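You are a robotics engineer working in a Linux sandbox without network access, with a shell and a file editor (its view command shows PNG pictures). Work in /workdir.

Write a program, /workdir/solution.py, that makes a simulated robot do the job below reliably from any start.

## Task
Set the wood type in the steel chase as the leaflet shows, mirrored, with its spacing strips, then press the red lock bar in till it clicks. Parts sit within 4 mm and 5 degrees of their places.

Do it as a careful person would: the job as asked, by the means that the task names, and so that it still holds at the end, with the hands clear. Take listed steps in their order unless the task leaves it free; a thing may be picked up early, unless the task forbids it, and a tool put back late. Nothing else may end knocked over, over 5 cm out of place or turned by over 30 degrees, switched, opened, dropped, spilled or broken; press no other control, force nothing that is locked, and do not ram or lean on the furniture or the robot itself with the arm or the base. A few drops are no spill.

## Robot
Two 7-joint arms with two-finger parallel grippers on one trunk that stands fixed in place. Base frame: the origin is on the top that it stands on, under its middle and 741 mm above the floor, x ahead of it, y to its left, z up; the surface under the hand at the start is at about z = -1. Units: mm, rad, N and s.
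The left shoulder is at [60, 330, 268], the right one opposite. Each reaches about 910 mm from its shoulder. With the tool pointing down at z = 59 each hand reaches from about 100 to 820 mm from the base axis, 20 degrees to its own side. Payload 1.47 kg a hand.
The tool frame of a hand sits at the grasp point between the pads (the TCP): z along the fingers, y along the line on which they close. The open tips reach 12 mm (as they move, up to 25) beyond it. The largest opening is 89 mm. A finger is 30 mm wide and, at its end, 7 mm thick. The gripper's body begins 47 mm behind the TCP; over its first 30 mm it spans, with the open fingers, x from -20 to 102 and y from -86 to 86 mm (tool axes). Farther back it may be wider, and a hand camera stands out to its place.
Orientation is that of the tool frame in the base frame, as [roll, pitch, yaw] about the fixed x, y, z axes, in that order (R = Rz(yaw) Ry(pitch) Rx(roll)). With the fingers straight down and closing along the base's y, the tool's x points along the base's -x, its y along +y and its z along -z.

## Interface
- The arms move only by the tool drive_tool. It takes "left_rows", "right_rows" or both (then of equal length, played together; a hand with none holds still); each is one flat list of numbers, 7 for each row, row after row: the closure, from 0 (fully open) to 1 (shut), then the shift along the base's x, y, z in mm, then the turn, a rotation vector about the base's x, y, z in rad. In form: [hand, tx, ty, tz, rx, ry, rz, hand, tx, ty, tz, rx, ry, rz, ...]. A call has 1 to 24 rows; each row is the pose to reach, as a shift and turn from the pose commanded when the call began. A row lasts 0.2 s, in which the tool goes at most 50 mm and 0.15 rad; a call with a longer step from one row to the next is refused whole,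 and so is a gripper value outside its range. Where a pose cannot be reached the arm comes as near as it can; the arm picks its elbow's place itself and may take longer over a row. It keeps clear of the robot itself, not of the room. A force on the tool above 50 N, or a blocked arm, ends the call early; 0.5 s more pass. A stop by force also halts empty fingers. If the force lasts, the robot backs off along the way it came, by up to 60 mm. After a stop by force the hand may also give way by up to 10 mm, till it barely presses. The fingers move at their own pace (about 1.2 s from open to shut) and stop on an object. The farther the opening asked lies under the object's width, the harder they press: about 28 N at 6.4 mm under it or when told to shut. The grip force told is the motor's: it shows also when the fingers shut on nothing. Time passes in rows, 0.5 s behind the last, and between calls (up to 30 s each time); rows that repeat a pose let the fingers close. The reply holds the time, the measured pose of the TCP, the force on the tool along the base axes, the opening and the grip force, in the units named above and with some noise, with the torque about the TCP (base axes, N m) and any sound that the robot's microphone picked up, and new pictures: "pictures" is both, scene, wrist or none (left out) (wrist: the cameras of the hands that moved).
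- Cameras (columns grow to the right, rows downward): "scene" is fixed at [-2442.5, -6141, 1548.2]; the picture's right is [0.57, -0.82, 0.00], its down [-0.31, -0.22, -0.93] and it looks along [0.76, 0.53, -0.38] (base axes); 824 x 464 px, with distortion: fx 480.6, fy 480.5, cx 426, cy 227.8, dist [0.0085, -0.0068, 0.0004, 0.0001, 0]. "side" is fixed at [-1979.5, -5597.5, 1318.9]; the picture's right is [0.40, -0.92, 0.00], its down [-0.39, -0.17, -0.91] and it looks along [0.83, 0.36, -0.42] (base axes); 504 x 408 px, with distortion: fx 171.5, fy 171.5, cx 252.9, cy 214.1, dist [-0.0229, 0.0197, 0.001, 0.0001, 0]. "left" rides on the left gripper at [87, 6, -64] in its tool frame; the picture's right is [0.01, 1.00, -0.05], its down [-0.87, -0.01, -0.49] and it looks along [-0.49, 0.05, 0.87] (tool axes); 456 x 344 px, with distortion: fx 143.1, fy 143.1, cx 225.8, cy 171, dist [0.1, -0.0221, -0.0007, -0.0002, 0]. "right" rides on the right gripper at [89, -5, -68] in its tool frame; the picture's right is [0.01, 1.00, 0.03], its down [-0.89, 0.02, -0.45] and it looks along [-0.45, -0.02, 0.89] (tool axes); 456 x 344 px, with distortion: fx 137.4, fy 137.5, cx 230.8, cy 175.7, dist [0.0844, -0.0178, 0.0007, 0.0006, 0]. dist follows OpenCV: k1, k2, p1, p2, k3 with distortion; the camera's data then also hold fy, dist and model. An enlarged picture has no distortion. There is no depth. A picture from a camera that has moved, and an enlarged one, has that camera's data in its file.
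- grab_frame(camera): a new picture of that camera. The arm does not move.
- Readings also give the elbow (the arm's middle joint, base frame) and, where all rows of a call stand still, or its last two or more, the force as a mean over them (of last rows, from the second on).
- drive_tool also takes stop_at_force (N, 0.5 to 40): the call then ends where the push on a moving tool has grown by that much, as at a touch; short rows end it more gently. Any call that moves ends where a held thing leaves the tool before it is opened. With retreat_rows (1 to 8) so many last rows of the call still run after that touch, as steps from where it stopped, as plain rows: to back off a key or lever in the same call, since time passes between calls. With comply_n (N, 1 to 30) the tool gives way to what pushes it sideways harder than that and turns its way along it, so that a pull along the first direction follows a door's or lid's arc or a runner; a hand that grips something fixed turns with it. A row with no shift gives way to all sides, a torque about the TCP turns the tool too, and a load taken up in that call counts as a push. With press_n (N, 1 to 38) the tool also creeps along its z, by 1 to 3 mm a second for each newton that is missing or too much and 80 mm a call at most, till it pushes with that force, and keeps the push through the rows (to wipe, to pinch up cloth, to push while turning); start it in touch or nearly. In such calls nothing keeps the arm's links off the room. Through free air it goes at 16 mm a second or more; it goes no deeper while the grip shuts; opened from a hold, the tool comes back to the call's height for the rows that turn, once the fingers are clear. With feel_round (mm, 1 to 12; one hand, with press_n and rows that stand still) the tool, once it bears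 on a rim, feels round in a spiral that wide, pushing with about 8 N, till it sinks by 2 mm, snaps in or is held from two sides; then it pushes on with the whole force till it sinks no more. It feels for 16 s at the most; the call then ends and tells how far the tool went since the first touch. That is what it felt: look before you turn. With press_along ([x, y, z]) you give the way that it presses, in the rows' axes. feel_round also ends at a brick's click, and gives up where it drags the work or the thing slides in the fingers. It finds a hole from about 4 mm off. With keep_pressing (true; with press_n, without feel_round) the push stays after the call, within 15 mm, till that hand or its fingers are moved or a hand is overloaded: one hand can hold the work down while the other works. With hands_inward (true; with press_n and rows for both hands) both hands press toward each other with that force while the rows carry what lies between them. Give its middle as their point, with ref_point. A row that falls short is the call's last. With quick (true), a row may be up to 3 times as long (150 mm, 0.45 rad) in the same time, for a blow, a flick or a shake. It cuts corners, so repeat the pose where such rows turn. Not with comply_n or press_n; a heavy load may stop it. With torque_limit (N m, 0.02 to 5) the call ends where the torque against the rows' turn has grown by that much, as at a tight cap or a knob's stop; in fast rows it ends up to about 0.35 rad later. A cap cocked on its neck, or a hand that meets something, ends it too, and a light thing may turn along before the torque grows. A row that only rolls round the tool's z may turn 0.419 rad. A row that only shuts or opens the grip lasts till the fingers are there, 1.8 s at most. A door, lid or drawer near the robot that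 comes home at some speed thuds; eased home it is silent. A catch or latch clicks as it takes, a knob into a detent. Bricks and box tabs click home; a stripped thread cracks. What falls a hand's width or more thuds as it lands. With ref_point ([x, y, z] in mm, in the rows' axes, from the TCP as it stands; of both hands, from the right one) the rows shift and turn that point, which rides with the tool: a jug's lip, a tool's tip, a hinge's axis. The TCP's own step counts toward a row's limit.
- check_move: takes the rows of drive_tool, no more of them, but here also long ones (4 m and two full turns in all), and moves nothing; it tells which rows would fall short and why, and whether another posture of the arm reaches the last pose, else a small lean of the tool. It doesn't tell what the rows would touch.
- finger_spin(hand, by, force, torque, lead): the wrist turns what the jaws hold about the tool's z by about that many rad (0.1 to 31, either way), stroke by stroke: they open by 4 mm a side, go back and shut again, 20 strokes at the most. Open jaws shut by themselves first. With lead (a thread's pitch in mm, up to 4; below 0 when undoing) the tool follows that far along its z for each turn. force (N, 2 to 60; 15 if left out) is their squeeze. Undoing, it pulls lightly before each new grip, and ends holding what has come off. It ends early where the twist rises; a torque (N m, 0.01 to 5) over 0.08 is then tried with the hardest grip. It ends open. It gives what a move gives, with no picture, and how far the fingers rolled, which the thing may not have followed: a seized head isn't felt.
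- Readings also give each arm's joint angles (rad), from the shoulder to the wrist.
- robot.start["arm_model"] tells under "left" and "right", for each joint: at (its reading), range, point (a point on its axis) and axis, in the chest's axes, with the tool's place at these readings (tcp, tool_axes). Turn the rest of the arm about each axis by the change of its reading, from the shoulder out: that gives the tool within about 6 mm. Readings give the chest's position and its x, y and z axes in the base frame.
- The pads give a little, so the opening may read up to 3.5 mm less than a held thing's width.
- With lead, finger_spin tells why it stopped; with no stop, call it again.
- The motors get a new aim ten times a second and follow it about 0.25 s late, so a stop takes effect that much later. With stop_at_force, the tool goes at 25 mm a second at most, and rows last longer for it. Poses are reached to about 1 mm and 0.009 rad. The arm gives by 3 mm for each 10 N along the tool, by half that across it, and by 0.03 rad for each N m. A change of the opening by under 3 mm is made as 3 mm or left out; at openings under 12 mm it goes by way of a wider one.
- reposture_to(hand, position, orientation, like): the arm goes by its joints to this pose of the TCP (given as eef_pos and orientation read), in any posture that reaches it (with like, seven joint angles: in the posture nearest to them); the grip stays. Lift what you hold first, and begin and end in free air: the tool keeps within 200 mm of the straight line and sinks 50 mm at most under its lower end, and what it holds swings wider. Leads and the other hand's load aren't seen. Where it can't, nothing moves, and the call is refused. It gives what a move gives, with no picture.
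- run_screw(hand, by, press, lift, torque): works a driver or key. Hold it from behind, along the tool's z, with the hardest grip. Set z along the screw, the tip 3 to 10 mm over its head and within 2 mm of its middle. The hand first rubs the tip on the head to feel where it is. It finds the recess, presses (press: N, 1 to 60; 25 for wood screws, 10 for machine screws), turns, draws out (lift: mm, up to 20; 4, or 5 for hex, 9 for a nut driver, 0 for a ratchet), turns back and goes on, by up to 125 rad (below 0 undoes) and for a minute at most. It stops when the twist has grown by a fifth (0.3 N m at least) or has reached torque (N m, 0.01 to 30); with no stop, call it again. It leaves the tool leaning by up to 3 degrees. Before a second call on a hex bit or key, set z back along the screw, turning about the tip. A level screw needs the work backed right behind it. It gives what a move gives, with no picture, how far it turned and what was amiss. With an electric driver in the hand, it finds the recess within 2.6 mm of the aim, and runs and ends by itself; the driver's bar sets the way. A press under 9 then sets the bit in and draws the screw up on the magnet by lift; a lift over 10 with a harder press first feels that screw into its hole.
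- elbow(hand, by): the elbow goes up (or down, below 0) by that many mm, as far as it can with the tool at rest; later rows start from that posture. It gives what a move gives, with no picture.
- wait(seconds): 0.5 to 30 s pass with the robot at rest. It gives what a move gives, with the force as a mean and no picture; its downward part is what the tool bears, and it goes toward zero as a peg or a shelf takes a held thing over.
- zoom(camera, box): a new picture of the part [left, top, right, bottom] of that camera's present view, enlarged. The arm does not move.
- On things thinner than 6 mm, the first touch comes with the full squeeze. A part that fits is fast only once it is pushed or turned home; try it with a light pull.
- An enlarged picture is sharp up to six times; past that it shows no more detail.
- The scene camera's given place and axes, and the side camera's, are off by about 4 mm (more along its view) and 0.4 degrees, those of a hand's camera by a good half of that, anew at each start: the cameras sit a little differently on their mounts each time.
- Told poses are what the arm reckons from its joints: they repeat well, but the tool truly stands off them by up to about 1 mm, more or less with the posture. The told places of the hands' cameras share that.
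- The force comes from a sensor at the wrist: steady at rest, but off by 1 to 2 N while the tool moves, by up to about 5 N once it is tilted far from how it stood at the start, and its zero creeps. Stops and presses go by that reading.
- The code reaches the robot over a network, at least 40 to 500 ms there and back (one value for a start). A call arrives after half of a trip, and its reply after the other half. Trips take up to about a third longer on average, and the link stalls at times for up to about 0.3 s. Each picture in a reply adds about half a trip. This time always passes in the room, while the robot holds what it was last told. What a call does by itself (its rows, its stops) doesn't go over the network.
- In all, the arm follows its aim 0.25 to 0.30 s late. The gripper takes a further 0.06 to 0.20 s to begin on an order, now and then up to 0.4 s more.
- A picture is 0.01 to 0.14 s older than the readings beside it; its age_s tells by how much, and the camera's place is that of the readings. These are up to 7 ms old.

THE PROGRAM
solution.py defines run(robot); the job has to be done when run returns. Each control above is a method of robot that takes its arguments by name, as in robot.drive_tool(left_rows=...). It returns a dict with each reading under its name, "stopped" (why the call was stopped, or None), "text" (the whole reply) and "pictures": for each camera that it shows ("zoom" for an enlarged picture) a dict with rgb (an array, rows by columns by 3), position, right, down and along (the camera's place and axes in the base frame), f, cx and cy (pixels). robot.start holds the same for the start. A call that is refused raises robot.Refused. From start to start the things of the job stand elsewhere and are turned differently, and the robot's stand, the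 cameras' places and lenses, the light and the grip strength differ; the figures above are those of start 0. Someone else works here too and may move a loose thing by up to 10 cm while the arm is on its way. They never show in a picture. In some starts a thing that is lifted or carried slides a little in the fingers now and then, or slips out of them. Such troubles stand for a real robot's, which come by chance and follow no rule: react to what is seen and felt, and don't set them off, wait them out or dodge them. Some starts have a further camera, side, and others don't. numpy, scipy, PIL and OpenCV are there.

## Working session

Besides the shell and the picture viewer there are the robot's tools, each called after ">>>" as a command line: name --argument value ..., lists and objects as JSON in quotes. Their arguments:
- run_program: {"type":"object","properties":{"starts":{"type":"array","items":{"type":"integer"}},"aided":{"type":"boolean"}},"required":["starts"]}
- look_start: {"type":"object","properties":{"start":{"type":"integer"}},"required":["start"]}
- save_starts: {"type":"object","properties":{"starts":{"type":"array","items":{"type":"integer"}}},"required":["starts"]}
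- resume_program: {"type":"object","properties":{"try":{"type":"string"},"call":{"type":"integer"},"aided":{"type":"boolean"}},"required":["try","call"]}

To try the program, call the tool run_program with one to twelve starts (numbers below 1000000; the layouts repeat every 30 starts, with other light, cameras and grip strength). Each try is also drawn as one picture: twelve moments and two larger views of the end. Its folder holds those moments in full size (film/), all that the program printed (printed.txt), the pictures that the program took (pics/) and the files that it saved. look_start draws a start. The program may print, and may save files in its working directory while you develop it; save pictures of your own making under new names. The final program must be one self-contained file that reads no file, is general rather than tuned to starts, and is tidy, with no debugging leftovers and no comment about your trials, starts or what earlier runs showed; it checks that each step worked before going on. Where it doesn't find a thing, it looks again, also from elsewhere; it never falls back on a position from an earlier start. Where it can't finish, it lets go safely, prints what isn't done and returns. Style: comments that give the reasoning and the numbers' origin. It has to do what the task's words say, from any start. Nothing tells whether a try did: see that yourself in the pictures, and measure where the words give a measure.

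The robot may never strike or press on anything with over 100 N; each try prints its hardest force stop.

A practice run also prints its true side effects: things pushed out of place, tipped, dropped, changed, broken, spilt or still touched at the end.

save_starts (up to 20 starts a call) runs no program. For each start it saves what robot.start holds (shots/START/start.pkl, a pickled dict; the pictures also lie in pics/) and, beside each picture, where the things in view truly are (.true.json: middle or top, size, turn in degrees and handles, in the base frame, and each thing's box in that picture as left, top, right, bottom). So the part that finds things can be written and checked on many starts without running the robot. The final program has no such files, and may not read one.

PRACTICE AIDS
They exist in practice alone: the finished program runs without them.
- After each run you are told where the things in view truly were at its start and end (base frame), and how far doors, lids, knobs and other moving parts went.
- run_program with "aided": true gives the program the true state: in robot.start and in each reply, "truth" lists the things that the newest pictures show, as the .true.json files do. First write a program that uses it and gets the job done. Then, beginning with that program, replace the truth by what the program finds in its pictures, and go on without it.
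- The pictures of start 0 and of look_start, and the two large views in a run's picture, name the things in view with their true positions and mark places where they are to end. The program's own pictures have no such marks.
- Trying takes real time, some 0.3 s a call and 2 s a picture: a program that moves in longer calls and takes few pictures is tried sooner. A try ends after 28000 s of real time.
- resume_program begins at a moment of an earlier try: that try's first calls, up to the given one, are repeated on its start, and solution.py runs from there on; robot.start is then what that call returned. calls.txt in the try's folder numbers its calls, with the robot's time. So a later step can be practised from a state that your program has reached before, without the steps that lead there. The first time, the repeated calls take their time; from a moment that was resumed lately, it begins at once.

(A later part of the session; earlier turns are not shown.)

```bash
cd /workdir && ls && ls src dev | head -100 && wc -l src/*.py && cat dev/build.sh
```

```text
dev
pics
runs
shots
solution.py
src
start0
view
dev:
base.py
build.sh
cases.py
collect.py
collect2.py
data.py
drops.py
e1.py
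e2.py
e3.py
edge.py
k0.py
kin.py
lg
lib0.py
m1.py
m2.py
maps.pkl
mis.py
mont.py
par
plot.py
show.py
spy.py
spydrops.py
spyedge.py
stats.py
stitch.py
sub.py
t10.py
t11.py
t12.py
t13.py
t14.py
t15.py
t16.py
t17.py
t18.py
t19.py
t20.py
t21.py
t22.py
t23.py
t24.py
t25.py
t26.py
t27.py
t28.py
t29.py
t3.py
t30.py
t31.py
t32.py
t32b.py
t33.py
t34.py
t35.py
t36.py
t37.py
t38.py
t4.py
t5.py
t6.py
t7.py
t8.py
t9.py
touch.py
trace.py
trace2.py

src:
10_geometry.py
20_things.py
30_vision.py
40_arm.py
50_bench.py
60_job.py
  104 src/10_geometry.py
  214 src/20_things.py
  309 src/30_vision.py
  241 src/40_arm.py
  402 src/50_bench.py
  478 src/60_job.py
 1748 total
#!/bin/bash
# build.sh [extra files...] : concatenates src/*.py and extras into solution.py
cd /workdir && cat src/*.py "$@" > solution.py && python -m py_compile solution.py && rm -rf __pycache__ && wc -l solution.py
```

```bash
cd /workdir && cat src/10_geometry.py src/20_things.py src/40_arm.py
```

```text
import itertools
from contextlib import suppress
from functools import partial

import cv2
import numpy as np
from scipy.spatial.transform import Rotation


class Trouble(Exception):
    """A step did not work; the caller looks again and tries anew."""


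class GiveUp(Exception):
    """The job cannot be finished."""


# --------------------------------------------------------------------------------------
# Poses are 4 x 4 matrices; lengths are in mm, angles in rad.
# --------------------------------------------------------------------------------------

def pose(x=0.0, y=0.0, z=0.0, rx=0.0, ry=0.0, rz=0.0):
    """The pose with this origin and this rotation vector."""
    matrix = np.eye(4)
    matrix[:3, :3] = cv2.Rodrigues(np.array([rx, ry, rz], float))[0]
    matrix[:3, 3] = x, y, z
    return matrix


def apply(matrix, points):
    return np.asarray(points, float) @ matrix[:3, :3].T + matrix[:3, 3]


def rotvec(matrix):
    return Rotation.from_matrix(matrix[..., :3, :3]).as_rotvec()


def yaw_of(matrix):
    return np.arctan2(matrix[1, 0], matrix[0, 0])


def lean_of(matrix):
    """The angle between a pose's z axis and straight up."""
    return np.arccos(np.clip(matrix[2, 2], -1, 1))


def apart(a, b):
    """The level distance between two poses."""
    return np.hypot(*(a[:2, 3] - b[:2, 3]))


def angle_between(a, b):
    return norm(rotvec(inv(a) @ b))


def wrap(angle):
    return (angle + np.pi) % (2 * np.pi) - np.pi


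inv = np.linalg.inv
norm = np.linalg.norm
UP = np.array([0.0, 0.0, 1.0])
DOWN = pose(rx=np.pi)  # the tool with its fingers down and its camera toward +x
CUBE = np.array(list(itertools.product((-1, 1), repeat=3)))
WAYS_UP = [pose(0, 0, 0, *turn) for turn in Rotation.create_group("O").as_rotvec()]  # the 24 turns of a cube


def raised(matrix, height):
    return pose(z=height) @ matrix


def box(frame, low, high, rounding=0.0):
    """A solid between two corners given in frame, as (pose of its middle, half sizes,
    radius of its upright edges)."""
    low, high = np.array(low, float), np.array(high, float)
    return frame @ pose(*(low + high) / 2), np.abs(high - low) / 2, rounding


def drum(frame, radius, height):
    return box(frame, (-radius, -radius, -10), (radius, radius, height), radius)


def box_distance(points, solid):
    """The distance of points from a box; below zero inside it."""
    frame, half, rounding = solid
    x, y, z = np.moveaxis(np.abs(apply(inv(frame), points)) - half + [rounding, rounding, 0], -1, 0)

    def corner(a, b):
        return np.hypot(np.maximum(a, 0), np.maximum(b, 0)) + np.minimum(np.maximum(a, b), 0)

    return corner(corner(x, y) - rounding, z)


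def hidden(eye, points, solids):
    """Which points have one of the boxes between them and the eye."""
    result = np.zeros(len(points), bool)
    for frame, half, _ in solids:
        start = apply(inv(frame), eye)
        ray = apply(inv(frame), points) - start + 1e-9
        a, b = (-half - start) / ray, (half - start) / ray
        enter, leave = np.minimum(a, b).max(1), np.maximum(a, b).min(1)
        result |= (enter < leave) & (leave > 0) & (enter < 1 - 2.0 / norm(ray, axis=1))
    return result



# --------------------------------------------------------------------------------------
# The things. Sizes and outlines were measured in enlarged pictures. A thing's frame has
# its origin in the middle of its foot, with x to the right and y up as the leaflet's
# view "from above" shows it.
# --------------------------------------------------------------------------------------

# Weights of red, green and blue that are high inside an outline. The coloured ones add
# up to zero, so that shadows on the grey table make no edges. GREY is lighter or darker.
# BLACK is weak, or the grain in bright red paint would pass for its edges.
WOOD, NAVY, GREEN, RED = (1, 0, -1), (-1, 0, 1), (-1, 1, 0), (1, -1, 0)
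BLACK, WHITE, SHEET, GREY = (-0.25, 0, 0), (0.3, 0.4, 0.3), (0, 0.3, 0.7), (1 / 3,) * 3

# The corners of the mirrored letter faces, as x y pairs; a hole follows after a bar.
FACES = {
    "A": (40, "-4.3 18.5 -17.3 -18.5 -10.1 -18.5 -6.8 -9 6.7 -9 10 -18.5 17.2 -18.5 4.2 18.5"
              "| 0 12 5 -3.3 -5 -3.3"),
    "C": (28, "0 18.4 -5.5 17.1 -9.2 13.3 -11 8.6 -7 6.7 -4.5 10.9 -.5 12.6 3.6 10.8 6.2 4.5 6.2 -4.5 3.6 -10.8 "
              "-.5 -12.6 -4.5 -10.9 -7 -6.1 -11 -8.3 -9.2 -13.3 -5.5 -17.1 0 -18.4 5.2 -16.8 9.2 -11.8 "
              "11.2 -4 11.2 4 9.2 11.8 5.2 16.8"),
    "E": (24, "-8.8 18.5 -8.8 12.4 4.5 12.4 4.5 3 -7.8 3 -7.8 -2.8 4.5 -2.8 4.5 -12.4 -9.4 -12.4 -9.4 -18.5 "
              "9.4 -18.5 9.4 18.5"),
    "K": (34, "-13.2 18.5 -.4 2.8 -14.3 -18.5 -6.9 -18.5 4.2 -1.6 8.1 -5.8 8.1 -18.5 14.4 -18.5 14.4 18.5 "
              "8.1 18.5 8.1 2 -6 18.5"),
    "R": (32, "-2.5 18.5 -7.3 17 -10.8 13 -11.9 8 -10.6 1.5 -5.9 -3.2 -13.4 -18.5 -6.8 -18.5 .2 -4.4 7.4 -4.4 "
              "7.4 -18.5 13.4 -18.5 13.4 18.5 | 7.4 12.5 7.4 1.4 -1.8 1.4 -4.8 3.4 -5.9 7 -4.8 10.7 -1.6 12.5"),
    "T": (26, "-10.5 18.5 -10.5 12.4 -2.5 12.4 -2.5 -18.5 2.5 -18.5 2.5 12.4 10.5 12.4 10.5 18.5"),
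    "U": (30, "-12.5 18.5 -12.5 -6 -11 -12 -7.2 -16.4 -2.5 -18.4 2.5 -18.4 7.2 -16.4 11 -12 12.5 -6 12.5 18.5 "
              "6.5 18.5 6.4 -6 4.6 -10.6 1.7 -12.4 -1.7 -12.4 -4.6 -10.6 -6.4 -6 -6.5 18.5"),
    "W": (44, "-19.3 18.5 -11.9 -18.5 -5.1 -18.5 0 8.5 5.1 -18.5 11.9 -18.5 19.3 18.5 13.4 18.5 8.4 -9.5 "
              "3.1 18.5 -3.1 18.5 -8.4 -9.5 -13.4 18.5"),
    "Y": (36, "-15.2 18.5 -3.5 -3.4 -3.5 -18.5 3.5 -18.5 3.5 -3.4 15.2 18.5 8.3 18.5 0 3 -8.3 18.5"),
}


def rectangle(x0, y0, x1, y1):
    return np.array([(x0, y0), (x1, y0), (x1, y1), (x0, y1)], float)


def ring(count, radius):
    angles = np.arange(count) * 2 * np.pi / count
    return np.c_[np.cos(angles), np.sin(angles)] * radius


# An outline is a list of points on edges. Each edge parts two faces, of which the first
# looks outward. Feature numbers tell the sides of a body from what is on top of it (0),
# and lowest is the sine of the flattest view from above in which the edge shows.
OUTLINE = np.dtype([("point", float, 3), ("along", float, 3), ("faces", float, (2, 3)),
                    ("tint", float, 3), ("feature", int), ("lowest", float)])
SIDES = (1, 2, 3, 4)


def shape(corners, foot, top, tint, features=(0,), lowest=(0.3, 0.3)):
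    """The outline of a raised or painted shape that lies to the left of its sides."""
    corners = np.pad(np.array(corners, float), ((0, 0), (0, 3 - len(corners[0]))))
    rows = []
    for a, b, feature in zip(corners, np.roll(corners, -1, 0), itertools.cycle(features)):
        length = norm(b - a)
        along = (b - a) / length
        for point in np.linspace(a, b, 2 + max(1, round(min(length / 2, 8 + length / 8))))[1:-1]:
            rows += [(point + z * UP, along, (np.cross(along, UP), side * UP), tint, feature, sine)
                     for z, side, sine in zip((top, foot), (1, -1), lowest)]
    return np.array(rows, OUTLINE)


def body(width, depth, height, tint):
    """The outline of a block, with its upright edges."""
    corners = rectangle(-width / 2, -depth / 2, width / 2, depth / 2)
    uprights = [((x, y, z), UP, ((np.sign(x), 0, 0), (0, np.sign(y), 0)), tint, 5, -1)
                for x, y in corners for z in np.arange(4, height - 1, 2.5)]
    return np.r_[shape(corners, 0, height, tint, SIDES, (-1, -1)), np.array(uprights, OUTLINE)]


def chamfered(outline, width, height):
    """The outline of a block whose long lower edges are cut off."""
    cut = (outline["point"][:, 2] == 0) & (outline["along"][:, 0] != 0)
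    upper, lower, outward = outline[cut], outline[cut], outline["faces"][cut, 0]
    upper["point"] += height * UP
    lower["point"] -= width * outward
    upper["faces"][:, 1] = lower["faces"][:, 0] = (height * outward - width * UP) / np.hypot(width, height)
    outline[cut] = upper
    return np.r_[outline, lower]


def moved(outline, where):
    outline = outline.copy()
    outline["point"] = apply(where, outline["point"])
    for field in ("along", "faces"):
        outline[field] = outline[field] @ where[:3, :3].T
    return outline


def silhouette(outline, eye):
    """The part of an outline that shows from an eye, given in the same frame: the edges
    with just one face toward it, unless they are seen too much from their end or side."""
    view = eye - outline["point"]
    view /= norm(view, axis=1, keepdims=True)
    facing = np.einsum("nij,nj->ni", outline["faces"], view) > 0
    steep = (np.cross(outline["faces"][:, 0], outline["along"]) * view).sum(1) > outline["lowest"]
    return outline[(facing[:, 0] != facing[:, 1]) & (np.abs((outline["along"] * view).sum(1)) < 0.9) & steep]


class Kind:
    """A sort of thing. It looks the same after a turn by period. It is searched for by its
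    key, the level top edges of its first shape, which is about twice grain wide."""

    def __init__(self, name, size, period, grain, first, *others):
        self.name, self.size, self.period, self.grain = name, np.array(size, float), period, grain
        self.first, self.outline = first, np.concatenate([first, *others])
        self.key = first[(first["faces"][:, 1, 2] > 0) & (first["point"][:, 2] == first["point"][0, 2])]
        self.key_middle = pose(*self.key["point"][:, :2].mean(0), first["point"][:2, 2].mean())
        self.middle = pose(z=size[2] / 2)

    def stands(self):
        """The faces that it can lie on, foot first: a frame in the middle of each, with z
        up, and the size along that frame's axes. Long parts don't stand on end."""
        size = self.size - [0, 0, 9 * (self.name == "lock bar")]  # less the handle
        for x, y in [(0, 0), (1, 0), (-1, 0), (2, 0)] + [(0, 1), (0, -1)] * (self.name in TYPE):
            turn = pose(0, 0, size[2] / 2, x * np.pi / 2, y * np.pi / 2)
            turned = np.abs(size @ turn[:3, :3]).round()
            yield turn @ pose(z=-turned[2] / 2), turned


def make_kinds():
    # Type is 42 deep, with a body 21 high and a face that stands 2 higher.
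    for name, (width, face) in FACES.items():
        face = np.concatenate([shape(np.array(text.split(), float).reshape(-1, 2), 21, 23, NAVY)
                               for text in face.split("|")])
        yield Kind(name, (width, 42, 23), 2 * np.pi, 2, face, body(width, 42, 21, WOOD))
    star = ring(16, np.tile([[1], [0.46]], (8, 1))) * [13.5, 17.5]
    yield Kind("star", (32, 42, 23), np.pi, 2, shape(star, 21, 23, RED), body(32, 42, 21, GREY))
    yield Kind("green strip", (149, 20, 12), np.pi, 7, body(149, 20, 12, GREEN))
    yield Kind("brown strip", (158, 20, 12), np.pi, 7, body(158, 20, 12, WOOD))
    # Only the lock bar's rounded handle, off its middle, tells which way round it lies.
    yield Kind("lock bar", (158, 24, 21), 2 * np.pi, 7, chamfered(body(158, 24, 12, RED), 1.7, 3.4),
               shape(rectangle(-19.5, -9.5, 19.5, 1.5), 12, 20, BLACK, lowest=(-0.5, 0)))
    # The dark steel has faint edges; the red band on the bed and the red label are sharp.
    yield Kind("chase", (212, 182, 16), 2 * np.pi, 5,
               shape(rectangle(-66, -71.5, 86, -53.5), 4.2, 4.2, RED, SIDES),
               shape(rectangle(-15.2, -87.7, 35.2, -77.3), 16.2, 16.2, RED))
    # What stands about: an A3 sheet that leans back, tins with a white disc, a pad of paper.
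    sheet = [(-210, -96, 0), (210, -96, 0), (210, 56, 265), (-210, 56, 265)]
    yield Kind("leaflet", (420, 193, 265), 2 * np.pi, 7, shape(sheet, 0, 0, SHEET, SIDES, (-1, -1)))
    yield Kind("tin", (82, 82, 60), 0.1, 4, shape(ring(24, 32.3), 60, 60, WHITE))
    yield Kind("proof pad", (210, 148, 12), np.pi, 7, body(210, 148, 12, WHITE))


KINDS = {kind.name: kind for kind in make_kinds()}
TYPE = [*FACES, "star"]
BYSTANDERS = ["leaflet", "tin", "tin", "proof pad", "A", "T"]
BED, RIM = 4.0, 16.0  # the heights of the chase's bed and walls; it is 180 x 150 inside


class Thing:
    """Something on the table. where is None for as long as it has to be looked for."""

    def __init__(self, name):
        self.name, self.kind = name, KINDS[name]
        self.where = None
        self.trust = 0  # how many more single views may fail to show it where a search found it

    def is_trusted(self):
        self.trust -= 1
        return self.trust >= 0

    def corners(self, margin=0.0):
        half = self.kind.size / 2
        return CUBE * (half + [margin, margin, 0]) + [0, 0, half[2]]

    def solids(self):
        x, y, z = self.kind.size / [2, 2, 1]
        if self.name == "chase":
            return [box(self.where, (-x, -y, 0), (x, y, BED)),
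                    *(box(self.where, (s * 90, -y, 0), (s * x, y, RIM)) for s in (-1, 1)),
                    *(box(self.where, (-x, s * 75, 0), (x, s * y, RIM)) for s in (-1, 1))]
        if self.name == "leaflet":  # the foot, and the sheet with the struts behind it
            return [box(self.where, (-x, -y, 0), (x, y, 4)),
                    box(self.where @ pose(y=-y, rx=-0.52), (-x, 0, 0), (x, 70, 306))]
        if self.name == "lock bar":
            return [box(self.where, (-x, -y, 0), (x, y, 12)), box(self.where, (-20, -10, 0), (20, 2, z))]
        if self.name in TYPE:  # the body; the thin face hides next to nothing
            z -= 2
        return [box(self.where, (-x, -y, 0), (x, y, z), x if self.name == "tin" else 0)]

    def balls(self):
        """The long edges of a part as balls (x, y, z, radius), for keeping it clear."""
        x, y, z = self.kind.size / [2, 2, 1] - 4
        return np.array(list(itertools.product(np.linspace(-x, x, int(x / 9) + 2), (-y, y), (4, z), [4])))


class Slot:
    """A place in the chase, with all parts pushed to its left and top walls. That leaves
    2 mm of play at the end of each row and behind the lock bar."""

    def __init__(self, name, x, y, turn=0.0, free=(False, True)):
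        self.name, self.seat = name, pose(x, y, BED, rz=turn)
        self.free = np.array(free)  # whether the bed is still bare to its right, and below it
        self.part = None  # the part that is meant for it
        self.offset = None  # its pose, seen from the seat, once it is set
        self.catches = self.pushes = 0  # how often the part has caught, and was pushed home


def leaflet_steps():
    """The slots in the leaflet's order: CURRY and WEEK with a star, read from the right."""
    yield Slot("green strip", -80, 0, np.pi / 2, free=(True, False))
    for top, row in ((75, "Y R R U C"), (13, "star K E E W")):
        yield Slot("brown strip", 10, top - 10)
        left = -70
        for name in row.split():
            width = KINDS[name].size[0]
            yield Slot(name, left + width / 2, top - 41, free=(name != row[-1], True))
            left += width
    yield Slot("lock bar", 10, -61)

# --------------------------------------------------------------------------------------
# The arms
# --------------------------------------------------------------------------------------

# From robot.start["arm_model"] with all readings turned back to zero: the joints turn
# about z, y, z, y, z, y, z, and these are the steps from each joint to the next.
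LINKS = np.array([[0, 0, 0], [0, 0, 0], [52.5, 0, 293], [-77.5, 0, 342.5], [0, 0, 0],
                  [-76, 0, 97], [0, 0, 149.8]])
JOINT_MARGIN = np.array([0.3, 0.3, 0.3, 0.04, 0.3, 0.3, 0.13])  # at a limit the elbow drops
JOINT_COMFORT = np.array([0.4, 0.2, 0.4, 0.15, 0.4, 0.15, 0.5])  # to spare for corrections
FULL_GAP = 89.0
PAD_HALF = 15.0
GIVE = 0.3  # mm that the arm gives along the tool for each N
# Steps per row of 0.2 s. A stop comes 0.3 s late, so speed sets how hard a touch is.
DESCENT = 2.4  # where nothing should be in the way
FEELING = 0.5  # where a touch is expected


def tip_reach(gap):
    """How far the fingertips stand beyond the TCP: they swing on 55 mm links, from
    12 mm when open to 25 mm."""
    return np.sqrt(55.0 ** 2 - (gap / 2 - 9.0) ** 2) - 30.0


def hand_boxes(tool, gap):
    """Pads, finger backs, knuckles and body (measured with the other hand's camera)."""
    tip, y = tip_reach(gap), gap / 2
    solids = [box(tool, (-27, -52, -160), (27, 52, -42))]
    for s in (-1, 1):
        solids += [box(tool, (-16, s * (y - 0.5), tip - 42), (16, s * (y + 7), tip + 1)),
                   box(tool, (-10, s * y, tip - 42), (10, s * (y + 13), tip - 6)),
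                   box(tool, (-15, s * (y - 8), -50), (15, s * (y + 25), tip - 38)),
                   box(tool, (-9, s * y, -70), (9, s * (y + 48), tip - 50))]
    return solids


def hand_balls(gap):
    """The hand as balls (x, y, z, radius) in the tool frame, for keeping it clear."""
    tip, y = tip_reach(gap), gap / 2
    balls = [(91, 0, -87, 24), (55, 0, -115, 15), (-42, 0, -96, 22), (-42, 0, -117, 22),
             (0, 0, -165, 40), (0, 0, -210, 40), (0, 0, -255, 42)]
    for s in (-1, 1):
        balls += [(0, s * 25, -72, 32), (0, s * 14, -120, 38), (0, s * (y + 34), tip - 74, 15),
                  (0, s * (y + 20), tip - 58, 12), (0, s * (y + 7), tip - 44, 12)]
        balls += [(x, s * (y + 3), tip - z, 3.2) for x in (-12, -4, 4, 12) for z in (3.2, 18, 34)]
        balls += [(x, s * (y + 9), tip - z, 3.2) for x in (-6, 6) for z in (10, 22)]
    return np.array(balls, float)


class Arm:
    """One arm: its readings, kinematics, camera and plain moves."""

    def __init__(self, robot, name):
        self.robot, self.name = robot, name
        start = robot.start
        model = start["arm_model"][name]
        self.shoulder = np.add(model["point"][0], start["chest position"])
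        self.side = np.sign(self.shoulder[1])
        self.sense = np.ones(7)  # one arm counts its z joints the other way round
        self.sense[::2] = np.sign(model["axis"][0][2])
        self.low = np.array(model["range"])[:, 0] + JOINT_MARGIN
        self.high = np.array(model["range"])[:, 1] - JOINT_MARGIN
        self.low[[3, 5]] = 0.7, 0.2  # the elbow is straight at 0.4 rad and the wrist at 0
        self.held = None  # the part in the fingers
        self.hold = None  # its pose in the tool frame
        self.clicked = False  # whether a catch was heard while this arm worked
        self.mishaps = []  # tool poses that were refused or met something
        self.read(start)
        self.aim = self.tool  # the commanded pose, from which drive_tool's rows count
        self.closure = 0.0
        self.lens = start["pictures"][name]
        self.mount = inv(self.tool) @ camera_pose(self.lens)
        self.mount_error, self.calibrated = np.eye(4), False
        self.table = 0.0  # the table's height as this arm reckons it

    def read(self, reply):
        self.tool = pose(*reply[self.name + "_eef_pos"])
        self.tool[:3, :3] = Rotation.from_euler("xyz", reply[self.name + "_orientation"]).as_matrix()
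        self.joints = np.array(reply[self.name + "_joint angles"]) * self.sense
        self.gap = reply[self.name + "_finger_gap"]
        self.squeeze = reply[self.name + "_finger_force"]
        self.force = np.array(reply[self.name + "_ft_force"])
        self.clicked |= any(sound in str(reply.get("heard")) for sound in ("snap", "click"))
        if self.held and (self.gap < FULL_GAP * (1 - self.closure) + 3 or "left the tool" in str(reply["stopped"])):
            part, self.held, self.aim = self.held, None, self.tool
            part.where = None
            raise Trouble(f"the {part.name} slipped out of the fingers")
        return reply

    # Kinematics, for many postures at once.

    def chain(self, joints):
        """The tool poses, and the origins and axes of the seven links."""
        turn, origin = np.eye(3), np.tile(self.shoulder, (len(joints), 1))
        origins, turns = [], []
        for i, link in enumerate(LINKS):
            turn = turn @ Rotation.from_rotvec(joints[:, [i]] * np.eye(3)[2 - i % 2]).as_matrix()
            origins.append(origin)
            turns.append(turn)
            origin = origin + turn @ link
        tools = np.tile(np.eye(4), (len(joints), 1, 1))
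        tools[:, :3, :3], tools[:, :3, 3] = turn * [-1, -1, 1], origin
        return tools, origins, turns

    def solve(self, tools):
        """Elbow-up postures for tool poses, and which of the poses they reach."""
        tools = np.array(tools).reshape(-1, 4, 4)
        wrist = tools[:, :3, 3] - tools[:, :3, 2] * LINKS[5:, 2].sum() - self.shoulder
        joints = np.tile([0, 0.1, 0, 2.2, 0, 0.85, 0], (len(tools), 1))
        joints[:, 0] = np.arctan2(wrist[:, 1], wrist[:, 0])
        joints[:, 6] = wrap(joints[:, 0] - np.arctan2(tools[:, 1, 0], tools[:, 0, 0]))
        free = np.array([1, 1, 0, 1, 1, 1, 1])  # the third joint at zero keeps the elbow up
        for _ in range(16):
            now, origins, turns = self.chain(joints)
            miss = np.hstack([(tools - now)[:, :3, 3] / 300, rotvec(tools @ inv(now))])
            if np.abs(miss).max() < 1e-4:
                break
            axes = [turns[i][:, :, 2 - i % 2] for i in range(7)]
            jacobian = free * np.stack([np.hstack([np.cross(a, now[:, :3, 3] - o) / 300, a])
                                        for a, o in zip(axes, origins)], 2)
            across = jacobian.transpose(0, 2, 1)
            step = (across @ np.linalg.solve(jacobian @ across + 1e-5 * np.eye(6), miss[..., None]))[..., 0]
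            joints += step / np.maximum(1, np.abs(step).max(1, keepdims=True) / 0.4)
        joints[:, 6] = wrap(joints[:, 6])
        return joints, (np.abs(miss).max(1) < 1e-3) & (self.ease(joints) > 0)

    def ease(self, joints):
        """How far postures are from the nearest joint limit, as a share of what is comfortable."""
        return (np.minimum(joints - self.low, self.high - joints) / JOINT_COMFORT).min(1)

    def balls(self, joints, in_hand):
        """The arm in these postures, with balls that ride on the tool, as centres and radii.
        The first five are the shoulder and upper arm, the next five the forearm."""
        tools, origins, turns = self.chain(joints)
        links = [(0, 0, 0, 0, 55), (0, 0, -80, 0, 52), (1, 0, -80, 70, 48), (1, 0, -40, 140, 55),
                 (2, 10, 0, 210, 55), (3, 0, 0, 0, 85), (3, -50, 0, 90, 80), (3, -77, 0, 180, 50),
                 (3, -77, 0, 260, 60), (4, 0, 0, 0, 65)]
        centres = np.stack([origins[i] + turns[i] @ at for i, *at, _ in links], 1)
        riders = in_hand[:, :3] @ tools[:, :3, :3].transpose(0, 2, 1) + tools[:, None, :3, 3]
        return np.hstack([centres, riders]), np.r_[[link[-1] for link in links], in_hand[:, 3]]

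    def polar(self, tool):
        """A pose as (bearing, radius, height, spin, lean about two axes) round the shoulder.
        Straight lines in these numbers go round the arm's own foot and never take the
        last joint through its stop."""
        x, y = tool[:2, 3] - self.shoulder[:2]
        bearing = np.arctan2(y, x)
        local = pose(rz=-bearing) @ tool
        axis = np.cross([0, 0, -1], local[:3, 2])
        lean = axis / (norm(axis) + 1e-12) * lean_of(local @ DOWN)
        spin = yaw_of(pose(0, 0, 0, *-lean) @ local)
        last_joint = self.solve(tool)[0][0, 6]
        spin = wrap(spin + last_joint) - last_joint
        return np.array([bearing, np.hypot(x, y), tool[2, 3], spin, lean[0], lean[1]])

    def from_polar(self, bearing, radius, height, spin=0.0, lean_x=0.0, lean_y=0.0):
        return (pose(*self.shoulder[:2], rz=bearing) @ pose(radius, 0, height, lean_x, lean_y)
                @ pose(rz=spin) @ DOWN)

    def stations(self, corners):
        """Poses along straight lines between polar poses, so close together that a move by
        the joints from one to the next keeps near those lines."""
        tools = []
        for a, b in zip(corners, corners[1:]):
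            change = np.abs(b - a) / [1.1, 170, 200, 7, 0.5, 0.5]
            count = int(np.ceil(change.max() - 0.02))
            tools += [self.from_polar(*(a + (b - a) * (i + 1) / count)) for i in range(count)]
        return [*tools[:-1], self.from_polar(*corners[-1])]

    # Moves.

    def drive(self, *goals, step=25.0, **options):
        """Go through poses in straight lines, step mm to a row. Returns the last reply;
        after a stop the remaining rows are left out."""
        tools, last = [], self.aim
        for goal in goals:
            shift, turn = goal[:3, 3] - last[:3, 3], rotvec(goal @ inv(last))
            count = int(max(norm(shift) / step, norm(turn) / min(0.14, step / 80))) + 1
            for share in np.arange(1, count + 1) / count:
                tools.append(pose(0, 0, 0, *turn * share) @ last)
                tools[-1][:3, 3] = last[:3, 3] + shift * share
            last = goal
        while tools:
            rows = []
            for tool in tools[:24]:
                turn = rotvec(tool @ inv(self.aim))
                if norm(turn) > 2.9:  # a rotation vector flips over at half a turn
                    break
                rows.append([self.closure, *(tool[:3, 3] - self.aim[:3, 3]), *turn])
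            reply = self.read(self.robot.drive_tool(**{self.name + "_rows": np.ravel(rows).tolist()}, **options))
            self.aim, tools = tools[len(rows) - 1], tools[len(rows):]
            miss = inv(self.aim) @ self.tool
            if reply["stopped"]:
                self.aim = self.tool
                break
            if "press_n" in options:
                self.aim = raised(self.tool, -GIVE * self.force[2])
            elif norm(miss[:3, 3]) > 8 + GIVE * norm(self.force) or norm(rotvec(miss)) > 0.05:
                self.mishaps += [self.aim] * 4
                self.aim = self.tool
                raise Trouble(f"the {self.name} arm fell short of a pose")
        return reply

    def reposture(self, tool):
        """Go by the joints to a pose, in the elbow-up posture; long rows let the elbow drift."""
        joints = self.solve(tool)[0][0]
        reply = self.read(self.robot.reposture_to(
            hand=self.name, position=tool[:3, 3].tolist(), like=(joints * self.sense).tolist(),
            orientation=Rotation.from_matrix(tool[:3, :3]).as_euler("xyz").tolist()))
        self.aim = self.tool if reply["stopped"] else tool
        if reply["stopped"]:
            raise Trouble(f"the {self.name} arm was stopped: {reply['stopped']}")

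    def set_gap(self, gap):
        closure = float(np.clip(1 - gap / FULL_GAP, 0, 1))
        if abs(closure - self.closure) > 0.01:
            self.closure = closure
            self.drive(self.aim, self.aim)

    def zoom(self, low, high):
        """An enlarged picture of the view between two corners, given as x / z and y / z in
        the camera's axes."""
        lens = self.lens
        height, width = lens["rgb"].shape[:2]
        corners = np.clip([low, high], -1.7, 1.7)
        square = np.minimum((corners ** 2).sum(1, keepdims=True), 3)
        corners = corners * (1 + lens["dist"][0] * square + lens["dist"][1] * square ** 2)
        corners = corners * lens["f"] + [lens["cx"], lens["cy"]]
        size = np.array([width, height])
        half = np.clip((corners[1] - corners[0]) / 2, size / 12, size / 2)  # sharp up to six times
        middle = np.clip(corners.mean(0), half, size - half)
        reply = self.robot.zoom(camera=self.name, box=np.r_[middle - half, middle + half].tolist())
        return reply["pictures"]["zoom"]

    def look_at(self, points):
        """An enlarged picture that holds these points."""
        seen = apply(inv(self.tool @ self.mount), points)
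        seen = seen[:, :2] / np.maximum(seen[:, 2:], 10)
        return Picture([self.zoom(seen.min(0), seen.max(0))], self)
```

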